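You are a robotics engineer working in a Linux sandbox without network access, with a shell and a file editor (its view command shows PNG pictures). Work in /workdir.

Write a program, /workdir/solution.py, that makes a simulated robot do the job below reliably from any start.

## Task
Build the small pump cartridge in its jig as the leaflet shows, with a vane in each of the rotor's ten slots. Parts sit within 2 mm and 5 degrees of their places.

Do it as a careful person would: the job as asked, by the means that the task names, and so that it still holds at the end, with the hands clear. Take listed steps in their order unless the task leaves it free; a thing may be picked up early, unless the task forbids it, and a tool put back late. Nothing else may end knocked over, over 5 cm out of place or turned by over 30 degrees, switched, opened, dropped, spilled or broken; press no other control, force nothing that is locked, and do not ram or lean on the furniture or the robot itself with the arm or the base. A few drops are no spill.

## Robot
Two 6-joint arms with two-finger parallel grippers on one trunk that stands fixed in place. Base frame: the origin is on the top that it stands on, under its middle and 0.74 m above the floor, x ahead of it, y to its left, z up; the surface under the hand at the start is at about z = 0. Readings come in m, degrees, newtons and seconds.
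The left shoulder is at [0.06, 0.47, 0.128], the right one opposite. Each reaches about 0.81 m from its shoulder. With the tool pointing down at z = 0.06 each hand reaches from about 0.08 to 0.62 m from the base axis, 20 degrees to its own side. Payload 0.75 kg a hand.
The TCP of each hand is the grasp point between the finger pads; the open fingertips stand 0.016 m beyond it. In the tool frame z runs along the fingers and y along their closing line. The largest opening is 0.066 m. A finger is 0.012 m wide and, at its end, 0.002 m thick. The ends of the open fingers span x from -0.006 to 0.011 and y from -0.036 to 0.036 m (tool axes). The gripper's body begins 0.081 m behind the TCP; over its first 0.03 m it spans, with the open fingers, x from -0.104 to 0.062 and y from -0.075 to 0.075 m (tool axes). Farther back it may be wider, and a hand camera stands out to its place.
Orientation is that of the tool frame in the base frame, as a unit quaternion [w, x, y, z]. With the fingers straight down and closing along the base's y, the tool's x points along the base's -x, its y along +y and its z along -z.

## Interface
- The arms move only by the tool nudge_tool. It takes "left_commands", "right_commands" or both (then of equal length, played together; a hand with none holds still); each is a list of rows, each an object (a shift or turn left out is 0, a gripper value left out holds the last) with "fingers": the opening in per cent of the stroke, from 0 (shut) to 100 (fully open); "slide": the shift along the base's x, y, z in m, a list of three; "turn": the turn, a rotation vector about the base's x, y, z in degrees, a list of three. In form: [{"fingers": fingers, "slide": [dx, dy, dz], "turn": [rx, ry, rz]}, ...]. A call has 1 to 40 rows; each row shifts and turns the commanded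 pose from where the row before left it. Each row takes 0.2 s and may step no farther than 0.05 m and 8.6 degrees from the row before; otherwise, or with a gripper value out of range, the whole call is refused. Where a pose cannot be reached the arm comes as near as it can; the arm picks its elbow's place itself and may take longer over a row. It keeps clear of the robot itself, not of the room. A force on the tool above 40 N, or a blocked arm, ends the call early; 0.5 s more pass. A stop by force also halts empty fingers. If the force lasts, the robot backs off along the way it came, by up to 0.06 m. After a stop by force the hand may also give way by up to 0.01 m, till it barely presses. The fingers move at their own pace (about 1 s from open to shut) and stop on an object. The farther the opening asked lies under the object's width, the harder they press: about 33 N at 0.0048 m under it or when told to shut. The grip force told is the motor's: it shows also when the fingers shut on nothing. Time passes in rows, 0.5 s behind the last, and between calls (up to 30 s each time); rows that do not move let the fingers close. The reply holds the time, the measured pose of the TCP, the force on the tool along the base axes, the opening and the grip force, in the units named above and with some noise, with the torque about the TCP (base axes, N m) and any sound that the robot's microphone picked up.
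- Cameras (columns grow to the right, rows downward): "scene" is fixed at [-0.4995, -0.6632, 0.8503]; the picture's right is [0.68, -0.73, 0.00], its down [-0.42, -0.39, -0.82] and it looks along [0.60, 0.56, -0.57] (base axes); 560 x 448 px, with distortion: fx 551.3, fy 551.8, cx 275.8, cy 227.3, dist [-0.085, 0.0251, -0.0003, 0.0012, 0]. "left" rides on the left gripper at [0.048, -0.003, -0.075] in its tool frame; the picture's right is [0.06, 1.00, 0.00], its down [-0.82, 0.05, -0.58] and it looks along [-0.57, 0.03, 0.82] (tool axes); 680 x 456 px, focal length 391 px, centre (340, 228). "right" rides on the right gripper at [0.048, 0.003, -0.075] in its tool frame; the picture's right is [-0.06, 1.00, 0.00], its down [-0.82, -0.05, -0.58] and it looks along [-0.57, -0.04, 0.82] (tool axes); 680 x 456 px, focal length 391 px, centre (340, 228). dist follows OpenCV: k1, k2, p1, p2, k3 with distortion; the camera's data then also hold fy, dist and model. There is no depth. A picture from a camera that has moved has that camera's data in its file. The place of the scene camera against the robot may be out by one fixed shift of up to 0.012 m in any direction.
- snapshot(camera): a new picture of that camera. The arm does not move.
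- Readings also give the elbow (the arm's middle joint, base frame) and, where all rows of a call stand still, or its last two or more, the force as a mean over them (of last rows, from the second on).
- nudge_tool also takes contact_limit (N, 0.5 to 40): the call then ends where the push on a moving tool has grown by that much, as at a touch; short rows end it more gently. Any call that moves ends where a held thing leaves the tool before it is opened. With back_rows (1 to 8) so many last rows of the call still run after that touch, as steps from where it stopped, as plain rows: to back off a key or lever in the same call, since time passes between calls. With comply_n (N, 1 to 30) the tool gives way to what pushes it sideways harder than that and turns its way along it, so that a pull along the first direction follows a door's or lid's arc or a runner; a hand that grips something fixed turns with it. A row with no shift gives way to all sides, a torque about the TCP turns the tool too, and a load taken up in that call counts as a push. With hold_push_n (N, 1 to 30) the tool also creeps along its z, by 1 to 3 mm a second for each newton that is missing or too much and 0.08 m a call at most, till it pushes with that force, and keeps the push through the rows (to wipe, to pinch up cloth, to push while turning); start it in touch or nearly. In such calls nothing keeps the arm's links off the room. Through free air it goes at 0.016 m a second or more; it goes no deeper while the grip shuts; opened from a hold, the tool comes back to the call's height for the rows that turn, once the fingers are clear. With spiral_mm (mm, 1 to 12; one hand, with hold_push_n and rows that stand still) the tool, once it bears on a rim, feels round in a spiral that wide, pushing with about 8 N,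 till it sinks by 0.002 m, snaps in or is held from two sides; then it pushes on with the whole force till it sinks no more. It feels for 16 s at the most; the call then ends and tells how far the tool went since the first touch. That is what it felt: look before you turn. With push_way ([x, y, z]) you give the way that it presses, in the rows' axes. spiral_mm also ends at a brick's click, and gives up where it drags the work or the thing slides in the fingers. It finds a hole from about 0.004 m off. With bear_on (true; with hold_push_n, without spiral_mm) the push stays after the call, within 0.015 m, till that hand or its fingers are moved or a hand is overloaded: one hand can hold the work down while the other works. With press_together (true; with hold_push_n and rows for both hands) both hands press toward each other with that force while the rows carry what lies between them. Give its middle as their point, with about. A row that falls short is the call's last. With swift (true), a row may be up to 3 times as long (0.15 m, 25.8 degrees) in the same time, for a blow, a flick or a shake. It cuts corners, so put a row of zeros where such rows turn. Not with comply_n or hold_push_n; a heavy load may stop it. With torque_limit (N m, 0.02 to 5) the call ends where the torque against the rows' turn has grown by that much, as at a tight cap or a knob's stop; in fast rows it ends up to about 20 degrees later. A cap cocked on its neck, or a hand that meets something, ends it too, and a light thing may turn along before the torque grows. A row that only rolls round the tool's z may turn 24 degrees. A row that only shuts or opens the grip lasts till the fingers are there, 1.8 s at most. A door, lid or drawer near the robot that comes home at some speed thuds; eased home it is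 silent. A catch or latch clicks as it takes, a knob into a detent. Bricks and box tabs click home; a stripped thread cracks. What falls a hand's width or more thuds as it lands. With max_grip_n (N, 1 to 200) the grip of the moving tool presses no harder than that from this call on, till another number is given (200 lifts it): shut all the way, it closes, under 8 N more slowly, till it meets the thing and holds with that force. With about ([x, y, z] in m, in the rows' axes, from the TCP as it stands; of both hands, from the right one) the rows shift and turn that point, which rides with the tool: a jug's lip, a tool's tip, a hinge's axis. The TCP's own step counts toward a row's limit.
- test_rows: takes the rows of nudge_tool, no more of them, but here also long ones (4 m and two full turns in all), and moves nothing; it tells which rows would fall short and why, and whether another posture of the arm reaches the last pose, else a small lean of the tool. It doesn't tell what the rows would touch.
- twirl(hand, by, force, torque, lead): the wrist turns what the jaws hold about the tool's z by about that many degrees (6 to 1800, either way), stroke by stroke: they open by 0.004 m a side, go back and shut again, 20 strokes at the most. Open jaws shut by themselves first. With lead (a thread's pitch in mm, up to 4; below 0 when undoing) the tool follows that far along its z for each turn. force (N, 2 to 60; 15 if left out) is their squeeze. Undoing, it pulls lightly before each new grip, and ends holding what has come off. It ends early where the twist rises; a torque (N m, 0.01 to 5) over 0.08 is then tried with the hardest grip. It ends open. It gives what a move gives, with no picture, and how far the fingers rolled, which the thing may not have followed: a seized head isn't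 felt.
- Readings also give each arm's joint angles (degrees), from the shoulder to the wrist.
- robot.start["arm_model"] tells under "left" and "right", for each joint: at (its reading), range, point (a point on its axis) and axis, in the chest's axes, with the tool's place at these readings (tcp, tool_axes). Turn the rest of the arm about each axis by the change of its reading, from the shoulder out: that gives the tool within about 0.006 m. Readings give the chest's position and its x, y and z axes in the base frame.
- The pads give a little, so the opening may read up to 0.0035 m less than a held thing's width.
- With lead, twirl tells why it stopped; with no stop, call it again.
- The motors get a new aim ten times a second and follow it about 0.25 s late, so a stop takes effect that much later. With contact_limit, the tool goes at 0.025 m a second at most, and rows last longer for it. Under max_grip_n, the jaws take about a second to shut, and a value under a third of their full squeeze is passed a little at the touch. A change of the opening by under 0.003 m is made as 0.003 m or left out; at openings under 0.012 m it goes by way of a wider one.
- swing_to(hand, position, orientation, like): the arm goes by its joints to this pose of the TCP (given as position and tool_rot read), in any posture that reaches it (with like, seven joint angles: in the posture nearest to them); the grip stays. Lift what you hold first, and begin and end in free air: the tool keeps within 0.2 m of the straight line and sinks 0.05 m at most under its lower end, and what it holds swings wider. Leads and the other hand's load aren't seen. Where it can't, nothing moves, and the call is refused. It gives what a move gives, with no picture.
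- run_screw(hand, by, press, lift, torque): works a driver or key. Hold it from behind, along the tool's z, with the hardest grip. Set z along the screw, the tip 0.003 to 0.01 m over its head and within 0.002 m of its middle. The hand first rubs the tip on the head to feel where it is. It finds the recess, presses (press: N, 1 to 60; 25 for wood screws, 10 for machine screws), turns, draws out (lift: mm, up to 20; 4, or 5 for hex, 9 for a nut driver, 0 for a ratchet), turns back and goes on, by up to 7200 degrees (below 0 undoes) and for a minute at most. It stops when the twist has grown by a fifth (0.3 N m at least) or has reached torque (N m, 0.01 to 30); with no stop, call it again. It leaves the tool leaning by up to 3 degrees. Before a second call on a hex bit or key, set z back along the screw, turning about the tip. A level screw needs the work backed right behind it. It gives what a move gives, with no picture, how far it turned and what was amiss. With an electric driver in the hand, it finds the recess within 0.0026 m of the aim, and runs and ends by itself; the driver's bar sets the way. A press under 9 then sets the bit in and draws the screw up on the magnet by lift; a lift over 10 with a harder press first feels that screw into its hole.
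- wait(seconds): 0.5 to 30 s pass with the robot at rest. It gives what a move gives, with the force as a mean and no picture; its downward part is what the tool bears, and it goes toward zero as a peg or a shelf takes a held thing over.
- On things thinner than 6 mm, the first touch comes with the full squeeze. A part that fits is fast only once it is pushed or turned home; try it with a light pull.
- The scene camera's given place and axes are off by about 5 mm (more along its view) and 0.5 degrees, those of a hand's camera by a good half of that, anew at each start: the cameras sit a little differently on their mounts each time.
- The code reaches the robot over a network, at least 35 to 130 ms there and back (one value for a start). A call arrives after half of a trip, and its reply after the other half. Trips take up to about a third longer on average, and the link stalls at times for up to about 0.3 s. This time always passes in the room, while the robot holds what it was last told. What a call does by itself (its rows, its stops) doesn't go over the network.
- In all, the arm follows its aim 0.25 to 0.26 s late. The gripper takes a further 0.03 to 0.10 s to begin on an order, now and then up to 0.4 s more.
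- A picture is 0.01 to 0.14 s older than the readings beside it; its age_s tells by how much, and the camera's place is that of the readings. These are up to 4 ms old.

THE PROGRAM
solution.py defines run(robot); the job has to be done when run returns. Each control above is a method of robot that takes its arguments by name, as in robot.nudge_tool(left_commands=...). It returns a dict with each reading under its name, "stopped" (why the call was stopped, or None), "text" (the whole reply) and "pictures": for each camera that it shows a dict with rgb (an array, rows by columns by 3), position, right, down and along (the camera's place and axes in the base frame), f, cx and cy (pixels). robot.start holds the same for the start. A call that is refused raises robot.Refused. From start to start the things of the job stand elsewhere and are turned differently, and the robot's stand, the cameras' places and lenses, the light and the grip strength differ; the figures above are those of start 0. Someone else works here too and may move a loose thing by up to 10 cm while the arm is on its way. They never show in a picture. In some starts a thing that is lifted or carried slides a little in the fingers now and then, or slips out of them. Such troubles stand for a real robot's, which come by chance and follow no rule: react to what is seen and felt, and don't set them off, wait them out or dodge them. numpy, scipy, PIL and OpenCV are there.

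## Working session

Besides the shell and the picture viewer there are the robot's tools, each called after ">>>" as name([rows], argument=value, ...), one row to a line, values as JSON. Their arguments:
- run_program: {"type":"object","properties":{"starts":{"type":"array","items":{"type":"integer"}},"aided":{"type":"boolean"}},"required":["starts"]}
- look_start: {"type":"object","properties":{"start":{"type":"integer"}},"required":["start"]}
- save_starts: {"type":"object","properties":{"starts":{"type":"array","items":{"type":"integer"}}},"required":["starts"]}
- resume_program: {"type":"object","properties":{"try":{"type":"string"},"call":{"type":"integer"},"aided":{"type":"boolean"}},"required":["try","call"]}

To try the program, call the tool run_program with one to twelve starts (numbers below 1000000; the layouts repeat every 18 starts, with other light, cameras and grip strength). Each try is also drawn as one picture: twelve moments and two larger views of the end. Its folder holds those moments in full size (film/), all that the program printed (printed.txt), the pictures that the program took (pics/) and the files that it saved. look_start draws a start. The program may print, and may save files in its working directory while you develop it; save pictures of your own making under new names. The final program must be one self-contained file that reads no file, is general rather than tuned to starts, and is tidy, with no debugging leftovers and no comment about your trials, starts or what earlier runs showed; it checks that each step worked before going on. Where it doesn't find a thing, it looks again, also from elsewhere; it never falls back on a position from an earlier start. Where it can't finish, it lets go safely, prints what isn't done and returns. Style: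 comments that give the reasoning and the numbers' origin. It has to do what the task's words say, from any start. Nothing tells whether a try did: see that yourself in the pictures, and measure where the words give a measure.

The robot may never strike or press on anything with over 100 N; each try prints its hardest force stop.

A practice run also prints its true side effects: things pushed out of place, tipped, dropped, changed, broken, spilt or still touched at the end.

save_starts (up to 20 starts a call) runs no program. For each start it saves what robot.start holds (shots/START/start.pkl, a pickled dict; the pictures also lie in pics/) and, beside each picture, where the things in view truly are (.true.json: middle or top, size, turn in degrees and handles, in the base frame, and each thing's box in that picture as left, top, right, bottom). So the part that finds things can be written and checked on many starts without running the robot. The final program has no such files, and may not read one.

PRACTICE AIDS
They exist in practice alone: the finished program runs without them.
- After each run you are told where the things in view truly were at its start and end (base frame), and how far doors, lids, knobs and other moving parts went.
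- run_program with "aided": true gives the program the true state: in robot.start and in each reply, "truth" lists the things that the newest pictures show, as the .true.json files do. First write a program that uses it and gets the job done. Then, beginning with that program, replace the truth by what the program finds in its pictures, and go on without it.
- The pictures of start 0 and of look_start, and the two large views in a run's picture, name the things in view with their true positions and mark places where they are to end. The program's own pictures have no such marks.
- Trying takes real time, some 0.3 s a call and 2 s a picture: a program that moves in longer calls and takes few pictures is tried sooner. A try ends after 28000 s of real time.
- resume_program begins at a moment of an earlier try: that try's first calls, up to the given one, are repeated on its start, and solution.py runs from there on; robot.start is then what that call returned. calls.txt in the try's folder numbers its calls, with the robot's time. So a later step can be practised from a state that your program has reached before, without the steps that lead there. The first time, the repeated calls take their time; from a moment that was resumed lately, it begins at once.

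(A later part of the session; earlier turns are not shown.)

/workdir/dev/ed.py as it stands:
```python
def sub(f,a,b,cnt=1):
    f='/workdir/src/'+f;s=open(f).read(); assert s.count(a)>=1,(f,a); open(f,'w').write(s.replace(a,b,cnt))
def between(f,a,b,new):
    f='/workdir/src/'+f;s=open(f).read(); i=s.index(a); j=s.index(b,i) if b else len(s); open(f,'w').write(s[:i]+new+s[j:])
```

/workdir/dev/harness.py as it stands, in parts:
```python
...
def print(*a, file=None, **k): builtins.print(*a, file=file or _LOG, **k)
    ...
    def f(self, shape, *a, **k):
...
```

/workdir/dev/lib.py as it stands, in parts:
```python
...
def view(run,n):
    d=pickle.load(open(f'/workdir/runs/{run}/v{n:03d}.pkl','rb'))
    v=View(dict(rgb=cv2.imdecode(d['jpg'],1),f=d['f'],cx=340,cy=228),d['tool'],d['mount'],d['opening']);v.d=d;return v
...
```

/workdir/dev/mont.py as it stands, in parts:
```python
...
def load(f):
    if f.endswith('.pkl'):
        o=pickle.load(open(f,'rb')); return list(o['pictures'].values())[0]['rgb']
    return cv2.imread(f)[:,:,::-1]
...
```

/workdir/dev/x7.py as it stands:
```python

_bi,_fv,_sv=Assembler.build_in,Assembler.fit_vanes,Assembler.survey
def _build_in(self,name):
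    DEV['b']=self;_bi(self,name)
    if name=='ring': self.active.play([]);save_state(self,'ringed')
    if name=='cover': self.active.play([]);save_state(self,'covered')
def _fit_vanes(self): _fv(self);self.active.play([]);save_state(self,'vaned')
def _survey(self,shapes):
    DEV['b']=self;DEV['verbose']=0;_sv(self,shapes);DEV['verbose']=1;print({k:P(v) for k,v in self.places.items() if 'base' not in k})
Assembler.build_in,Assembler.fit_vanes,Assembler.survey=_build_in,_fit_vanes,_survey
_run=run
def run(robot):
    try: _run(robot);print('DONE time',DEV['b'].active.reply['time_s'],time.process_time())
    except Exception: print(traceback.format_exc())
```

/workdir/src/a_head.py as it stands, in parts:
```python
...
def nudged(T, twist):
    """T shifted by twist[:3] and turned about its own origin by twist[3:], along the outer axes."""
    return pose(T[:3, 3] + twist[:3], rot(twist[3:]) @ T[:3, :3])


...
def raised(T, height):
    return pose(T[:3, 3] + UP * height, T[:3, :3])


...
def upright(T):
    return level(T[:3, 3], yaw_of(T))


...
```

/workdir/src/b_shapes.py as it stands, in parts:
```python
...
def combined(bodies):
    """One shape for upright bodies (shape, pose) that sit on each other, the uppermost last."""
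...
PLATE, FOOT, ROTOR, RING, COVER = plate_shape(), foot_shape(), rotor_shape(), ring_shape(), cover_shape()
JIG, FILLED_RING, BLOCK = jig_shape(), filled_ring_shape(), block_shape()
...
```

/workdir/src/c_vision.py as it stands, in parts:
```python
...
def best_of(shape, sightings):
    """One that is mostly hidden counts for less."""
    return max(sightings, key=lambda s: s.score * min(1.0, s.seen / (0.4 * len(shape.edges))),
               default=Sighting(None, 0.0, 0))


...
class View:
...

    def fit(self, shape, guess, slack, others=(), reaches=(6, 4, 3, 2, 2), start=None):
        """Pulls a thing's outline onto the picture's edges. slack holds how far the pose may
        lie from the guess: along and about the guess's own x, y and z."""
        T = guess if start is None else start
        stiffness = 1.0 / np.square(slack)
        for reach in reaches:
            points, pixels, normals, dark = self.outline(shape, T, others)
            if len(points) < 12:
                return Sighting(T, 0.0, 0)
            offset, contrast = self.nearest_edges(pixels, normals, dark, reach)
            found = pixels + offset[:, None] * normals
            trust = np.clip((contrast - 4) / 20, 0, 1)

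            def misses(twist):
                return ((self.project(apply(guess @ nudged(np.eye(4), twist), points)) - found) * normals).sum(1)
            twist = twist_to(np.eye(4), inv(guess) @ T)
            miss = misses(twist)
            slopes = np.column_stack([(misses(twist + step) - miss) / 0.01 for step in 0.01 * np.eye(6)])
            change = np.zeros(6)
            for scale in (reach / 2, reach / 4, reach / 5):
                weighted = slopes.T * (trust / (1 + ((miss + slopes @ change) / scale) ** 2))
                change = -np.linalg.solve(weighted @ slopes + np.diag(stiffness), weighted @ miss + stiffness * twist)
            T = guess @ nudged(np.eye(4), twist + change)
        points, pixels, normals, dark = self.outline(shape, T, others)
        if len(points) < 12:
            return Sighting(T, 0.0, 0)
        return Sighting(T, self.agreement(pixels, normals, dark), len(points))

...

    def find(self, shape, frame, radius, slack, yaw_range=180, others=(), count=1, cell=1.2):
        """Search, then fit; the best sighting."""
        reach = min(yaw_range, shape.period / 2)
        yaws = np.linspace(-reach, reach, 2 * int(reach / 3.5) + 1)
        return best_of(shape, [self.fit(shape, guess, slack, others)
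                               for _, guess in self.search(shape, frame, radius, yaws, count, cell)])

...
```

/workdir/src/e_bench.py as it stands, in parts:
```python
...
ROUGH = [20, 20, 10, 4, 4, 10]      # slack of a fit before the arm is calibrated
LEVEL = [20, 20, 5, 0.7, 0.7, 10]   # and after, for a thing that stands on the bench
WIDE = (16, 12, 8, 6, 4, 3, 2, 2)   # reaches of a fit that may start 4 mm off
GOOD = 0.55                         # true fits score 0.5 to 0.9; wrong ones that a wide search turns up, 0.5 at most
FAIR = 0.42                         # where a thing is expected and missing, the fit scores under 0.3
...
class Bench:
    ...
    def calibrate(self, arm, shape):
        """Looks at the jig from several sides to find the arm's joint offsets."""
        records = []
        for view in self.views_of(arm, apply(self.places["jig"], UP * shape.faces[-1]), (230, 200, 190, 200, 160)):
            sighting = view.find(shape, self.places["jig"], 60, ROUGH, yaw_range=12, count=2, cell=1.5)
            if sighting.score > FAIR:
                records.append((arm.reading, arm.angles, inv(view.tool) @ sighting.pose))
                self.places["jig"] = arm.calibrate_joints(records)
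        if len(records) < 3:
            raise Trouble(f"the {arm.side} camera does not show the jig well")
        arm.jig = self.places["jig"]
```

```bash
cd /workdir/dev && sed -n 1,94p ../src/c_vision.py | grep -n -A12 'def best_of' ; cat > e.py <<'E'
from ed import *
sub('c_vision.py','''others=(), count=1, cell=1.2):
        """Search, then fit; the best sighting."""''','''others=(), count=1, cell=1.2, reaches=NARROW):
        """Search, then fit; the best sighting."""''')
sub('c_vision.py','[self.fit(shape, guess, slack, others)\n','[self.fit(shape, guess, slack, others, reaches)\n')
sub('c_vision.py','reaches=(6, 4, 3, 2, 2), start=None','reaches=NARROW, start=None')
sub('e_bench.py','''            sighting = view.find(shape, self.places["jig"], 60, ROUGH, yaw_range=12, count=2, cell=1.5)
''','''            sighting = best_of(shape, [view.find(shape, raised(upright(self.places["jig"]), height), 60, ROUGH, 12,
                                                 count=2, cell=1.5, reaches=reaches)
                                       for height, reaches in ((0, NARROW), (-6, WIDE), (6, WIDE))])
''')
sub('e_bench.py','''WIDE = (16, 12, 8, 6, 4, 3, 2, 2)   # reaches of a fit that may start 4 mm off
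''','')
E
python3 e.py; sed -n 1,30p ../src/c_vision.py; grep -n 'start=' ../src/*.py
```

```text
7:def best_of(shape, sightings):
8-    """One that is mostly hidden counts for less."""
9-    return max(sightings, key=lambda s: s.score * min(1.0, s.seen / (0.4 * len(shape.edges))),
10-               default=Sighting(None, 0.0, 0))
11-
12-
13-def has_room(shape, T, others):
14-    """Whether a thing could lie so, rather than in the bench or in other bodies."""
15-    core = apply(T, shape.edges[:, :3] * [0.97, 0.97, 0.6] + UP * 0.2 * shape.faces[-1])
16-    return core[:, 2].min() > -5 and all(other.solid(apply(inv(place), core)).mean() < 0.2 for other, place in others)
17-
18-
19-class View:

# ---------------------------------------------------------------- finding things in a picture

Sighting = namedtuple("Sighting", "pose score seen")   # score: how well the edges agree, 0 to 1


def best_of(shape, sightings):
    """One that is mostly hidden counts for less."""
    return max(sightings, key=lambda s: s.score * min(1.0, s.seen / (0.4 * len(shape.edges))),
               default=Sighting(None, 0.0, 0))


def has_room(shape, T, others):
    """Whether a thing could lie so, rather than in the bench or in other bodies."""
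    core = apply(T, shape.edges[:, :3] * [0.97, 0.97, 0.6] + UP * 0.2 * shape.faces[-1])
    return core[:, 2].min() > -5 and all(other.solid(apply(inv(place), core)).mean() < 0.2 for other, place in others)


class View:
    """A picture from a hand's camera, with the pose of that camera."""

    def __init__(self, picture, tool, mount, opening):
        self.rgb = picture["rgb"].astype(np.float32)
        self.smooth = cv2.GaussianBlur(self.rgb, (0, 0), 0.7)
        self.focal = picture["f"]
        self.middle = np.array([picture["cx"], picture["cy"]]) - 0.5
        self.size = np.array(self.rgb.shape[1::-1])
        self.tool, self.mount = tool, mount
        self.free = np.ones(self.rgb.shape[:2], np.uint8)
        if opening is not None:
../src/c_vision.py:122:    def fit(self, shape, guess, slack, others=(), reaches=NARROW, start=None):
```

```bash
cd /workdir/dev && cat > e.py <<'E'
from ed import *
sub('c_vision.py','''# score: how well the edges agree, 0 to 1
''','''# score: how well the edges agree, 0 to 1
# How many pixels to each side a fit looks for an edge, round by round; WIDE may start 4 mm off.
NARROW, WIDE = (6, 4, 3, 2, 2), (16, 12, 8, 6, 4, 3, 2, 2)
''')
sub('c_vision.py',', start=None):','):')
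sub('c_vision.py','T = guess if start is None else start','T = guess')
E
python3 e.py; cat > t26.py <<'E'
from lib import *
def stack(run):
    d=pickle.load(open(f'/workdir/runs/{run}/ringed.pkl','rb'));S={'rotor':ROTOR,'ring':FILLED_RING}
    return combined([(PLATE,np.eye(4))]+[(S[k],v) for k,v in d['built'].items()]),d['places']['jig']
def A(v,sh,J): return v.find(sh,J,60,ROUGH,12,count=2,cell=1.5)
def N(v,sh,J): return best_of(sh,[v.find(sh,raised(J,h),60,ROUGH,12,count=2,cell=1.5,reaches=r) for h,r in((0,NARROW),(-6,WIDE),(6,WIDE))])
rng=np.random.default_rng(0);R=[]
for run,ns in(('041_start131',(25,26,27,28,29,33,37,65)),('041_start122',(31,32,33,34,35))):
    sh,J=stack(run)
    for n in ns:
        v=view(run,n)
        for k in range(6):
            K=nudged(upright(J),rng.normal(size=6)*[8,8,6,2,2,2]);R.append([f(v,sh,K).score for f in(A,N)])
R=np.array(R);print((R>0.5).mean(0),np.sort(R[:,1])[:8])
E
python3 t26.py; grep -h 'does not show\|cannot find\|cannot be made\|out of reach\|no longer\|does not get' ../runs/0[34][0-9]*/log.txt | grep -v '!!' | sort | uniq -c
```

```text
[0.58 0.99] [0.26 0.62 0.62 0.62 0.62 0.62 0.63 0.63]
      7 The cover: it is no longer where it was.
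      4 The ring: it is no longer where it was.
      1 The ring: the left arm does not get there.
      6 The rotor: it is no longer where it was.
      1 The vanes: it is no longer where it was.
     10 The vanes: one of them is out of reach.
      7 The vanes: the block is no longer where it was.
      3 The vanes: the left arm does not get there.
      7 The vanes: the right camera does not show the jig well.
```

```bash
cd /workdir && sh dev/build.sh dev dev/x7.py && wc -l solution.py src/*.py && cat dev/build.sh && cat dev/sum.sh
```

```text
  2028 solution.py
   132 src/a_head.py
   205 src/b_shapes.py
   212 src/c_vision.py
   310 src/d_arm.py
   146 src/e_bench.py
   400 src/f_parts.py
   311 src/g_vanes.py
   192 src/h_strays.py
    23 src/i_run.py
  3959 total
#!/bin/sh
# build.sh            -> final program;  build.sh dev [extra.py] -> with the harness
cd /workdir
if [ "$1" = dev ]; then shift; cat src/*.py dev/harness.py "$@" > solution.py; else cat src/*.py | grep -v '#D$' > solution.py; fi
python3 -c "compile(open('solution.py').read(),'s','exec')"
#!/bin/sh
for d in /workdir/runs/$1_start*; do echo "== $(basename $d) $(grep -c '!!' $d/log.txt) stops, $(grep -c '^VANE' $d/log.txt) picks, $(grep -c '  entry' $d/log.txt) entries"; grep -h 'left the tool\|^DROP\|^TRUTH\|EMPTY\|^Not done\|^SQUARE\|^RESCUE\|^CLEAR\|^The \|^A vane\|DONE\|Trouble\|Slip\|Error\|Stopped\|STATION' $d/log.txt | grep -v 'raise ' | cut -c1-150 | uniq -c | cut -c6-; done
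```

```bash
cd /workdir && cat src/a_head.py src/b_shapes.py src/c_vision.py
```

```text
"""Builds the small pump cartridge: rotor, cam ring, ten vanes, inlet cover.

Lengths are in mm and angles in degrees; poses are 4x4 matrices in the base frame.
"""
import copy
from collections import namedtuple
from contextlib import contextmanager
from itertools import product, starmap

import cv2
import numpy as np
from scipy.optimize import least_squares
from scipy.spatial.transform import Rotation

UP = np.array([0.0, 0.0, 1.0])


class Trouble(Exception):
    """A step that could not be done."""


class Slip(Trouble):
    """What a hand held has left it."""


class Halt(Trouble):
    """A move was ended by force. The command then falls back to where the arm is, and a loaded arm sags."""


@contextmanager
def tolerating(subject):
    """Tells what went wrong and goes on, so that the caller can try again."""
    try:
        yield
    except Trouble as trouble:
        print(f"{subject}: {trouble}.")


# ---------------------------------------------------------------- poses

def rot(vector):
    """Rotation matrix of a rotation vector in degrees."""
    return cv2.Rodrigues(np.radians(np.asarray(vector, float)))[0]


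def rotvec(matrix):
    return Rotation.from_matrix(matrix[:3, :3]).as_rotvec(degrees=True)


def pose(place=(0, 0, 0), axes=None):
    T = np.eye(4)
    T[:3, 3] = place
    if axes is not None:
        T[:3, :3] = axes
    return T


def level(place, yaw):
    """An upright pose."""
    return pose(place, rot(UP * yaw))


def inv(T):
    return pose(-T[:3, :3].T @ T[:3, 3], T[:3, :3].T)


def apply(T, points):
    return np.asarray(points, float) @ T[:3, :3].T + T[:3, 3]


def nudged(T, twist):
    """T shifted by twist[:3] and turned about its own origin by twist[3:], along the outer axes."""
    return pose(T[:3, 3] + twist[:3], rot(twist[3:]) @ T[:3, :3])


def twist_to(T, goal):
    """The twist with which nudged() takes T to goal."""
    return np.r_[goal[:3, 3] - T[:3, 3], rotvec(goal[:3, :3] @ T[:3, :3].T)]


def raised(T, height):
    return pose(T[:3, 3] + UP * height, T[:3, :3])


def at_height(T, height):
    return raised(T, height - T[2, 3])


def backed(T, height):
    """A tool pose drawn back along the fingers till it is that much higher. However the tool
    leans, what lay between them then stays in its camera's picture."""
    return T @ pose(UP * height / T[2, 2])


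def upright(T):
    return level(T[:3, 3], yaw_of(T))


def yaw_of(T):
    return np.degrees(np.arctan2(T[1, 0] - T[0, 1], T[0, 0] + T[1, 1]))


def tilt_of(T):
    return np.degrees(np.arccos(np.clip(T[2, 2], -1, 1)))


def wrap(angle, period=360.0):
    return (angle + period / 2) % period - period / 2


def polar(radius, angle, z=0.0):
    return np.array([radius * np.cos(np.radians(angle)), radius * np.sin(np.radians(angle)), z])


def bearing(vector):
    return np.degrees(np.arctan2(vector[1], vector[0]))


def norm(vector):
    return float(np.linalg.norm(vector))


def unit(vectors):
    return vectors / np.maximum(np.linalg.norm(vectors, axis=-1, keepdims=True), 1e-9)


def pointing_down(yaw, lean=0.0):
    """Tool axes with the fingers down. The camera then looks along the bearing yaw;
    a positive lean swings the fingertips back under it, so that it looks more steeply."""
    return rot(UP * yaw) @ rot([0, 180 + lean, 0])



# ---------------------------------------------------------------- what the things look like
# All sizes were measured in close pictures from many sides. Each thing has its origin in
# the middle of its underside; x runs through the dowel pins (or their holes, or a slot).

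JIG_TOP = 14.0
PLATE_TOP = 32.0
SHAFT_TOP = 73.0
PIN_TOP = 75.0
PIN_X = 38.8
BODY = 34.0                       # height of the rotor, the ring and the vanes
STACK_TOP = PLATE_TOP + BODY
ROTOR_RADIUS = 31.0
SLOT_PITCH = 36.0
SLOT_FOOT = 20.7                  # radius at which a slot begins
RING_RADIUS = 46.0
RING_BORE = (31.7, 34.5)          # half axes of the cam
BOSS_RADIUS, BOSS_TOP = 18.3, 28.0
VANE_WIDTH, VANE_THICKNESS = 9.6, 2.8
BLOCK_TOP = 16.0
POCKETS = [np.array([x, y, 4.0]) for x in (-19.0, 19.0) for y in (-60.0, -30.0, 0.0, 30.0, 60.0)]
BOLT_HOLES = [polar(40.0, angle)[:2] for angle in (48, 132, 228, 312)]
PIN_HOLES = [(-PIN_X, 0.0), (PIN_X, 0.0)]
FINGERTIP = np.array([3.5, 0.0, 15.3])   # middle of the pads' end, in the tool frame

# edges: rows of (point, tangent, dark), where dark is 1 if the left side is the darker one,
#     -1 if the right side is, and 0 if that depends on the light
# posts: upright cylinders (x, y, radius, from z, to z), whose outline depends on the viewer
# solid: tells which points lie inside, so that hidden edges are left out
# faces: heights of the edges that are seen from anywhere above, used in searching
# period: the turn after which the thing looks the same
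Shape = namedtuple("Shape", "name edges posts solid faces period")


def cam_radius(angle):
    return 1 / norm(polar(1, angle)[:2] / RING_BORE)


def arc(radius, z, centre=(0, 0), span=(0, 360), dark=0, spacing=2.0):
    """Edge samples on a level circle or ellipse, anticlockwise."""
    a, b = np.broadcast_to(radius, 2)
    count = max(3, int(np.radians(span[1] - span[0]) * a / spacing))
    t = np.radians(span[0] + (span[1] - span[0]) * (np.arange(count) + 0.5) / count)
    points = np.c_[centre[0] + a * np.cos(t), centre[1] + b * np.sin(t), np.full(count, z)]
    return np.c_[points, unit(np.c_[-a * np.sin(t), b * np.cos(t), 0 * t]), np.full(count, dark)]


def line(start, end, dark=0, spacing=2.0):
    start, way = np.array(start, float), np.subtract(end, start)
    count = max(2, int(norm(way) / spacing))
    points = start + np.outer((np.arange(count) + 0.5) / count, way)
    return np.c_[points, np.tile(unit(way), (count, 1)), np.full(count, dark)]


def rectangle(half_x, half_y, z, corner, dark=0, spacing=2.0):
    """The four sides of a level rectangle without its corners, anticlockwise."""
    sides = [line([half_x, corner - half_y, z], [half_x, half_y - corner, z], dark, spacing),
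             line([half_x - corner, half_y, z], [corner - half_x, half_y, z], dark, spacing)]
    return repeated(sides, (0, 180))


def moved(edges, T):
    return np.c_[apply(T, edges[:, :3]), edges[:, 3:6] @ T[:3, :3].T, edges[:, 6]]


def repeated(pieces, angles):
    return np.vstack([moved(np.vstack(pieces), level((0, 0, 0), angle)) for angle in angles])


def in_post(points, radius, top, centre=(0, 0), bottom=-1.0):
    """Solids are kept 0.3 mm small, so that they do not hide their own edges."""
    x, y, z = np.moveaxis(points, -1, 0)
    return (np.hypot(x - centre[0], y - centre[1]) < radius - 0.3) & (z > bottom) & (z < top - 0.3)


def in_box(points, half_x, half_y, top):
    x, y, z = np.moveaxis(points, -1, 0)
    return (abs(x) < half_x - 0.3) & (abs(y) < half_y - 0.3) & (z > 0.3) & (z < top - 0.3)


def plate_shape():
    port = [arc(34.3, PLATE_TOP, span=(25, 65), dark=1), arc(31.3, PLATE_TOP, span=(25, 65), dark=-1),
            arc(1.5, PLATE_TOP, polar(32.8, 64.9), (95, 215), dark=1),
            arc(1.5, PLATE_TOP, polar(32.8, 25.1), (235, 355), dark=1)]
    edges = [arc(45.66, PLATE_TOP, spacing=3), arc(6.24, SHAFT_TOP), repeated(port, (0, 90, 180, 270))]
    edges += [arc(2.08, PLATE_TOP, hole, dark=1, spacing=1.3) for hole in BOLT_HOLES]
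    edges += [arc(1.6, PIN_TOP, pin, spacing=1.2) for pin in PIN_HOLES]
    posts = [(0, 0, 8.64, PLATE_TOP + 3, SHAFT_TOP - 3)]
    posts += [(x, y, 2.41, PLATE_TOP + 3, PIN_TOP - 2) for x, y in PIN_HOLES]

    def solid(p):
        return (in_post(p, RING_RADIUS - 0.3, PLATE_TOP) | in_post(p, 8.4, SHAFT_TOP - 1)
                | in_post(abs(p), 2.2, PIN_TOP - 1, PIN_HOLES[1]))
    return Shape("plate", np.vstack(edges), posts, solid, (PLATE_TOP,), 180)


def foot_shape():
    return Shape("foot", rectangle(51.7, 64.7, JIG_TOP, corner=12), [], lambda p: in_box(p, 51.7, 64.7, JIG_TOP),
                 (JIG_TOP,), 180)


def jig_shape():
    """The plate with the jig's foot. The plate can turn in it, so this is only for finding it."""
    return PLATE._replace(name="jig", edges=np.vstack([PLATE.edges, FOOT.edges[::2]]), faces=(JIG_TOP, PLATE_TOP))


def rotor_shape():
    half = 1.9
    sector = [arc(30.65, BODY, span=(5, 31)), arc(ROTOR_RADIUS, 0, span=(5, 31), spacing=4),
              line([SLOT_FOOT, 1.4, BODY], [SLOT_FOOT, -1.4, BODY], spacing=0.9),
              line([SLOT_FOOT + 0.7, -half, BODY], [30, -half, BODY], spacing=1.2),
              line([30, half, BODY], [SLOT_FOOT + 0.7, half, BODY], spacing=1.2)]
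    edges = np.vstack([arc(9.5, BODY), repeated(sector, np.arange(10) * SLOT_PITCH)])
    return Shape("rotor", edges, [(0, 0, ROTOR_RADIUS, 2, BODY - 2)],
                 lambda p: in_post(p, ROTOR_RADIUS - 0.3, BODY), (BODY,), SLOT_PITCH)


def ring_shape():
    edges = [arc(45.6, BODY, spacing=3), arc(RING_RADIUS, 0, spacing=5),
             arc((32.4, 35.15), BODY, spacing=3), arc(RING_BORE, 0, spacing=5)]
    edges += [arc(2.8, BODY, hole, dark=1, spacing=1.2) for hole in BOLT_HOLES + PIN_HOLES]

    def solid(p):
        in_bore = np.hypot(p[..., 0] / RING_BORE[0], p[..., 1] / RING_BORE[1]) < 1.02
        return in_post(p, RING_RADIUS - 0.3, BODY) & ~in_bore
    return Shape("ring", np.vstack(edges), [(0, 0, RING_RADIUS, 2, BODY - 2)], solid, (BODY,), 180)


def filled_ring_shape():
    """The ring round the rotor: the gap between them is nearly black, and hides the bore's wall."""
    edges = [arc(45.6, BODY, spacing=3), arc(RING_RADIUS, 0, spacing=5), arc((31.9, 34.7), BODY - 0.5, dark=1)]
    edges += [arc(2.4, BODY - 0.4, hole, dark=1, spacing=1.2) for hole in BOLT_HOLES]
    edges += [arc(2.8, BODY, hole, spacing=1.2) for hole in PIN_HOLES]
    return RING._replace(edges=np.vstack(edges), solid=lambda p: in_post(p, RING_RADIUS - 0.3, BODY - 0.8))


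def cover_shape():
    top, notch_x, notch_y = 12.0, 13.8, 34.7
    half = [arc(45.7, top, span=(-70, 70), spacing=3), arc(RING_RADIUS, 0, span=(-70, 70), spacing=5),
            line([-12, notch_y, top], [12, notch_y, top])]
    half += [line([x, notch_y + 0.5, top], [x, 43, top], spacing=1.4) for x in (-notch_x, notch_x)]
    edges = [repeated(half, (0, 180)), arc(BOSS_RADIUS - 0.3, BOSS_TOP, spacing=3),
             arc(BOSS_RADIUS, top, spacing=4), arc(11.0, BOSS_TOP, spacing=3), arc(9.0, BOSS_TOP, spacing=3)]
    edges += [arc(2.8, top, hole, dark=1, spacing=1.2) for hole in BOLT_HOLES + PIN_HOLES]

    def solid(p):
        in_notch = (abs(p[..., 0]) < notch_x + 0.3) & (abs(p[..., 1]) > notch_y - 0.3)
        return in_post(p, RING_RADIUS - 0.3, top) & ~in_notch | in_post(p, BOSS_RADIUS - 0.3, BOSS_TOP)
    return Shape("cover", np.vstack(edges), [(0, 0, BOSS_RADIUS, top + 1, BOSS_TOP - 1)], solid,
                 (top, BOSS_TOP), 180)


def block_shape():
    mouth = rectangle(5.75, 2.5, BLOCK_TOP, corner=0.6)
    edges = [rectangle(36, 77, BLOCK_TOP, corner=7, spacing=3), rectangle(36, 77, 0, corner=7, dark=1, spacing=4)]
    edges += [moved(mouth, pose([x, y, 0])) for x, y, _ in POCKETS]
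    return Shape("block", np.vstack(edges), [], lambda p: in_box(p, 36, 77, BLOCK_TOP), (BLOCK_TOP,), 180)


def vane_shape(length, width):
    x, y = length / 2, width / 2
    edges = [rectangle(x, y, z, corner=0.4, spacing=0.6) for z in (0, BODY)]
    edges += [line([i, j, 1], [i, j, BODY - 1], spacing=1.5) for i in (-x, x) for j in (-y, y)]
    return Shape("vane", np.vstack(edges), [], lambda p: in_box(p, x, y, BODY), (BODY,), 180)


def lying_shape():
    """A vane on its face. Its ends get as many samples as its sides, or any two long edges would pass for it."""
    x, y, top = BODY / 2, VANE_WIDTH / 2 - 0.2, VANE_THICKNESS
    ends = [line([x, 0.6 - y, z], [x, y - 0.6, z], spacing=0.4) for z in (0, top)]
    sides = [line([x - 0.6, y, z], [0.6 - x, y, z], spacing=1.5) for z in (0, top)]
    return Shape("vane", repeated(ends + sides, (0, 180)), [], lambda p: in_box(p, x, y, top), (top,), 180)


def combined(bodies):
    """One shape for upright bodies (shape, pose) that sit on each other, the uppermost last."""
    edges = np.vstack([moved(shape.edges, T) for shape, T in bodies])
    posts = [(*apply(T, [x, y, 0])[:2], radius, low + T[2, 3], high + T[2, 3])
             for shape, T in bodies for x, y, radius, low, high in shape.posts]
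    top, seat = bodies[-1]
    return Shape("jig", edges, posts, lambda p: np.any([shape.solid(apply(inv(T), p)) for shape, T in bodies], 0),
                 tuple(z + seat[2, 3] for z in top.faces), 180)


def finger_corners(opening, side):
    """Corners of a finger's outline as its own camera sees it, in the tool frame."""
    corners = np.array([[-17.93, 4.56, -30.0], [-1.52, 0, 15.3], [8.48, 0, 15.3], [8.48, 1.55, 15.3],
                        [14.39, 15.33, -15.0]])
    return (corners + [0, opening / 2, 0]) * [1, side, 1]


def finger_shape(opening):
    edges = []
    for side in (-1, 1):
        corners = finger_corners(opening, side)
        for a, b, spacing in zip(corners, corners[1:], (1.6, 0.6, 0.5, 1.2)):
            edges.append(line(a + 0.12 * (b - a), b - 0.12 * (b - a), dark=-side, spacing=spacing))
    return Shape("fingers", np.vstack(edges), [], lambda p: np.zeros(p.shape[:-1], bool), (), 360)


PLATE, FOOT, ROTOR, RING, COVER = plate_shape(), foot_shape(), rotor_shape(), ring_shape(), cover_shape()
JIG, FILLED_RING, BLOCK = jig_shape(), filled_ring_shape(), block_shape()
# The fingers close along a vane's y: on its faces, or, where it has to be picked up, on its edges.
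VANE, EDGEWISE = vane_shape(VANE_WIDTH, VANE_THICKNESS), vane_shape(VANE_THICKNESS, VANE_WIDTH)
LYING = lying_shape()

# ---------------------------------------------------------------- finding things in a picture

Sighting = namedtuple("Sighting", "pose score seen")   # score: how well the edges agree, 0 to 1
# How many pixels to each side a fit looks for an edge, round by round; WIDE may start 4 mm off.
NARROW, WIDE = (6, 4, 3, 2, 2), (16, 12, 8, 6, 4, 3, 2, 2)


def best_of(shape, sightings):
    """One that is mostly hidden counts for less."""
    return max(sightings, key=lambda s: s.score * min(1.0, s.seen / (0.4 * len(shape.edges))),
               default=Sighting(None, 0.0, 0))


def has_room(shape, T, others):
    """Whether a thing could lie so, rather than in the bench or in other bodies."""
    core = apply(T, shape.edges[:, :3] * [0.97, 0.97, 0.6] + UP * 0.2 * shape.faces[-1])
    return core[:, 2].min() > -5 and all(other.solid(apply(inv(place), core)).mean() < 0.2 for other, place in others)


class View:
    """A picture from a hand's camera, with the pose of that camera."""

    def __init__(self, picture, tool, mount, opening):
        self.rgb = picture["rgb"].astype(np.float32)
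        self.smooth = cv2.GaussianBlur(self.rgb, (0, 0), 0.7)
        self.focal = picture["f"]
        self.middle = np.array([picture["cx"], picture["cy"]]) - 0.5
        self.size = np.array(self.rgb.shape[1::-1])
        self.tool, self.mount = tool, mount
        self.free = np.ones(self.rgb.shape[:2], np.uint8)
        if opening is not None:
            self.mask_fingers(opening)

    @property
    def camera(self):
        return self.tool @ self.mount

    def foreseen(self, tool):
        """The same view from another pose of the tool, to tell what would be seen from there."""
        view = copy.copy(self)
        view.tool = tool
        return view

    def mask_fingers(self, opening):
        """Each finger hides a wedge, and its carriage all that lies beside and below that."""
        for side in (-1, 1):
            corners = finger_corners(opening, side)
            outline = self.project(apply(self.tool, corners))
            root = outline[-2] + 1.9 * (outline[-1] - outline[-2])
            outward = 900 * unit(self.project(apply(self.tool, corners[-1] + [0, side, 0])) - outline[-1])
            polygon = np.vstack([outline[1] + 3 * (outline[0] - outline[1]), outline[1:-1], root,
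                                 root + outward, root + outward + [0, 900]])
            cv2.fillPoly(self.free, [np.round(polygon).astype(np.int32)], 0)
        self.free = cv2.erode(self.free, np.ones((5, 5), np.uint8))

    def project(self, points):
        local = apply(inv(self.camera), points)
        return local[..., :2] / np.maximum(local[..., 2:], 1.0) * self.focal + self.middle

    def shows(self, pixels, border=3):
        inside = ((pixels > border) & (pixels < self.size - 1 - border)).all(-1)
        column, row = np.moveaxis(np.clip(pixels, 0, self.size - 1).astype(int), -1, 0)
        return inside & (self.free[row, column] > 0)

    def colours(self, pixels, picture=None):
        pixels = pixels.astype(np.float32)
        return cv2.remap(self.smooth if picture is None else picture, pixels[..., 0], pixels[..., 1],
                         cv2.INTER_CUBIC, borderMode=cv2.BORDER_REPLICATE)

    def unhidden(self, points, bodies):
        """Which points have a clear line to the camera past the bodies (shape, pose)."""
        ways = unit(self.camera[:3, 3] - points)
        clear = self.shows(self.project(points))
        for shape, T in bodies:
            first = np.maximum(((apply(T, UP * 20) - points) * ways).sum(1) - 55, 0)
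            rays = points[:, None] + (first[:, None] + np.r_[1.2, 2, 3, 4.5, 6:110:2])[..., None] * ways[:, None]
            clear[clear] = ~shape.solid(apply(inv(T), rays[clear])).any(1)
        return clear

    def outline(self, shape, T, others=()):
        """The edge samples that should be seen: their points in the thing's frame, their
        pixels, the direction to their left in the picture and their dark side."""
        edges = [shape.edges]
        eye = apply(inv(T), self.camera[:3, 3])
        for x, y, radius, low, high in shape.posts:
            way = eye[:2] - (x, y)
            spread = np.degrees(np.arccos(min(1.0, radius / norm(way))))
            for angle in bearing(way) + np.array([-spread, spread]):
                foot = polar(radius, angle) + (x, y, 0)
                edges.append(line(foot + UP * low, foot + UP * high, spacing=3))
        edges = np.vstack(edges)
        edges = edges[self.unhidden(apply(T, edges[:, :3]), [(shape, T), *others])]
        pixels = self.project(apply(T, edges[:, :3]))
        along = unit(self.project(apply(T, edges[:, :3] + 0.1 * edges[:, 3:6])) - pixels)
        return edges[:, :3], pixels, along[:, ::-1] * [1, -1], edges[:, 6]

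    def nearest_edges(self, pixels, normals, dark, reach):
        """Offset and contrast of the best edge within reach pixels across each sample."""
        across = np.arange(-reach - 1, reach + 1.01, 0.5)
        spots = pixels[:, None] + across[:, None] * normals[:, None]
        colours = self.colours(spots)
        slope = colours[:, 2:] - colours[:, :-2]
        contrast = np.linalg.norm(slope, axis=2) * (slope.sum(2) * dark[:, None] <= 0)
        before, here, after = contrast[:, :-2], contrast[:, 1:-1], contrast[:, 2:]
        across = across[2:-2]
        peaks = (here >= before) & (here >= after) & self.shows(spots[:, 2:-2], 1)
        merit = np.sqrt(here) * peaks * np.exp(-0.5 * (across / (0.8 * reach)) ** 2)
        best = np.arange(len(pixels)), merit.argmax(1)
        bend = np.minimum(before[best] - 2 * here[best] + after[best], -1e-6)
        offset = across[best[1]] + 0.5 * np.clip(0.5 * (before[best] - after[best]) / bend, -0.5, 0.5)
        return offset, here[best] * (merit[best] > 0)

    def agreement(self, pixels, normals, dark):
        """The share of samples that lie on an edge of their own direction, less those across one."""
        offset, contrast = self.nearest_edges(pixels, normals, dark, 2.5)
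        spots = pixels + offset[:, None] * normals
        along = normals[:, ::-1] * [1, -1]
        sides = self.colours(spots[:, None] + 0.5 * np.stack([along, -along], 1))
        lengthwise = ((sides[:, 0] - sides[:, 1]) ** 2).sum(1)
        straight = (contrast ** 2 - lengthwise) / (contrast ** 2 + lengthwise + 25)
        return float(np.mean(straight * np.exp(-0.5 * offset ** 2)))

    def fit(self, shape, guess, slack, others=(), reaches=NARROW):
        """Pulls a thing's outline onto the picture's edges. slack holds how far the pose may
        lie from the guess: along and about the guess's own x, y and z."""
        T = guess
        stiffness = 1.0 / np.square(slack)
        for reach in reaches:
            points, pixels, normals, dark = self.outline(shape, T, others)
            if len(points) < 12:
                return Sighting(T, 0.0, 0)
            offset, contrast = self.nearest_edges(pixels, normals, dark, reach)
            found = pixels + offset[:, None] * normals
            trust = np.clip((contrast - 4) / 20, 0, 1)

            def misses(twist):
                return ((self.project(apply(guess @ nudged(np.eye(4), twist), points)) - found) * normals).sum(1)
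            twist = twist_to(np.eye(4), inv(guess) @ T)
            miss = misses(twist)
            slopes = np.column_stack([(misses(twist + step) - miss) / 0.01 for step in 0.01 * np.eye(6)])
            change = np.zeros(6)
            for scale in (reach / 2, reach / 4, reach / 5):
                weighted = slopes.T * (trust / (1 + ((miss + slopes @ change) / scale) ** 2))
                change = -np.linalg.solve(weighted @ slopes + np.diag(stiffness), weighted @ miss + stiffness * twist)
            T = guess @ nudged(np.eye(4), twist + change)
        points, pixels, normals, dark = self.outline(shape, T, others)
        if len(points) < 12:
            return Sighting(T, 0.0, 0)
        return Sighting(T, self.agreement(pixels, normals, dark), len(points))

    def edge_directions(self, frame, z, grid):
        """The picture as seen from straight above on one plane, reduced to the direction of
        its edges: a complex number of twice that angle, so that either polarity counts."""
        x, y = np.meshgrid(grid, grid)
        pixels = self.project(apply(frame, np.dstack([x, y, np.full(x.shape, z)])))
        distance = norm(apply(frame, UP * z) - self.camera[:3, 3])
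        blurred = cv2.GaussianBlur(self.rgb, (0, 0), max(0.6, 0.45 * (grid[1] - grid[0]) * self.focal / distance))
        plan = self.colours(pixels, blurred)
        slope = (cv2.Sobel(plan, -1, 1, 0) + 1j * cv2.Sobel(plan, -1, 0, 1)) / 8
        shown = cv2.erode(self.shows(pixels).astype(np.uint8), np.ones((3, 3), np.uint8))
        return (slope ** 2).sum(2) / ((abs(slope) ** 2).sum(2) + 40) * shown

    def search(self, shape, frame, radius, yaws, count=1, cell=1.2):
        """The likeliest poses, each with its merit, of a thing that stands on the frame's plane
        within radius of its origin, by correlating edge directions."""
        half = int((radius + np.hypot(*shape.edges[:, :2].T).max()) / cell) + 2
        size = cv2.getOptimalDFTSize(2 * half)
        grid = (np.arange(size) - half) * cell
        spectra = [np.fft.fft2(self.edge_directions(frame, z, grid)) for z in shape.faces]
        scores = []
        for yaw in yaws:
            total = 0
            for z, spectrum in zip(shape.faces, spectra):
                edges = moved(shape.edges[shape.edges[:, 2] == z], level((0, 0, 0), yaw))
                kernel = np.zeros((size, size), np.complex64)
                column, row = np.round(edges[:, :2].T / cell).astype(int)
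                np.add.at(kernel, (row, column), -(edges[:, 3] + 1j * edges[:, 4]) ** 2)
                total = total + spectrum * np.fft.fft2(kernel).conj()
            scores.append(np.fft.ifft2(total).real)
        best, best_yaw = np.max(scores, 0), np.argmax(scores, 0)
        best[np.hypot(*np.meshgrid(grid, grid)) > radius] = 0
        poses = []
        for _ in range(count):
            row, column = np.unravel_index(best.argmax(), best.shape)
            poses.append((best[row, column], frame @ level((grid[column], grid[row], 0), yaws[best_yaw[row, column]])))
            best[np.hypot(*np.meshgrid(grid - grid[column], grid - grid[row])) < 12] = 0
        return poses

    def find(self, shape, frame, radius, slack, yaw_range=180, others=(), count=1, cell=1.2, reaches=NARROW):
        """Search, then fit; the best sighting."""
        reach = min(yaw_range, shape.period / 2)
        yaws = np.linspace(-reach, reach, 2 * int(reach / 3.5) + 1)
        return best_of(shape, [self.fit(shape, guess, slack, others, reaches)
                               for _, guess in self.search(shape, frame, radius, yaws, count, cell)])

    def find_askew(self, shape, centre, radius, heights, others):
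        """Finds a round part that may lie on something or lean on it. Its circles alone
        pick the likely heights and tilts; only for those is its turn searched."""
        circles = shape._replace(edges=repeated([shape.edges], np.arange(12) * shape.period / 12))
        tilts = [polar(tilt, 360 * i / count) for tilt, count in ((0, 1), (9, 6), (18, 10), (28, 14), (40, 16))
                 for i in range(count)]
        guesses = [guess for height in heights for tilt in tilts
                   for guess in self.search(circles, pose((*centre[:2], height), rot(tilt)), radius, [0], 2, 2.0)]
        picked = []
        for _, guess in sorted(guesses, key=lambda pair: -pair[0]):
            # Seen edge-on, the top would pass for any straight line.
            facing = unit(self.camera[:3, 3] - apply(guess, UP * shape.faces[-1])) @ guess[:3, 2]
            if len(picked) < 20 and facing > 0.35 and has_room(shape, guess, others):
                picked += [guess] * (sum(norm((guess - T)[:3, 3]) < 20 for T in picked) < 5)
        sightings = [self.find(shape, T, 4, [10, 10, 15, 10, 10, 10], others=others) for T in picked]
        return best_of(shape, [s for s in sightings if has_room(shape, s.pose, others)])
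```

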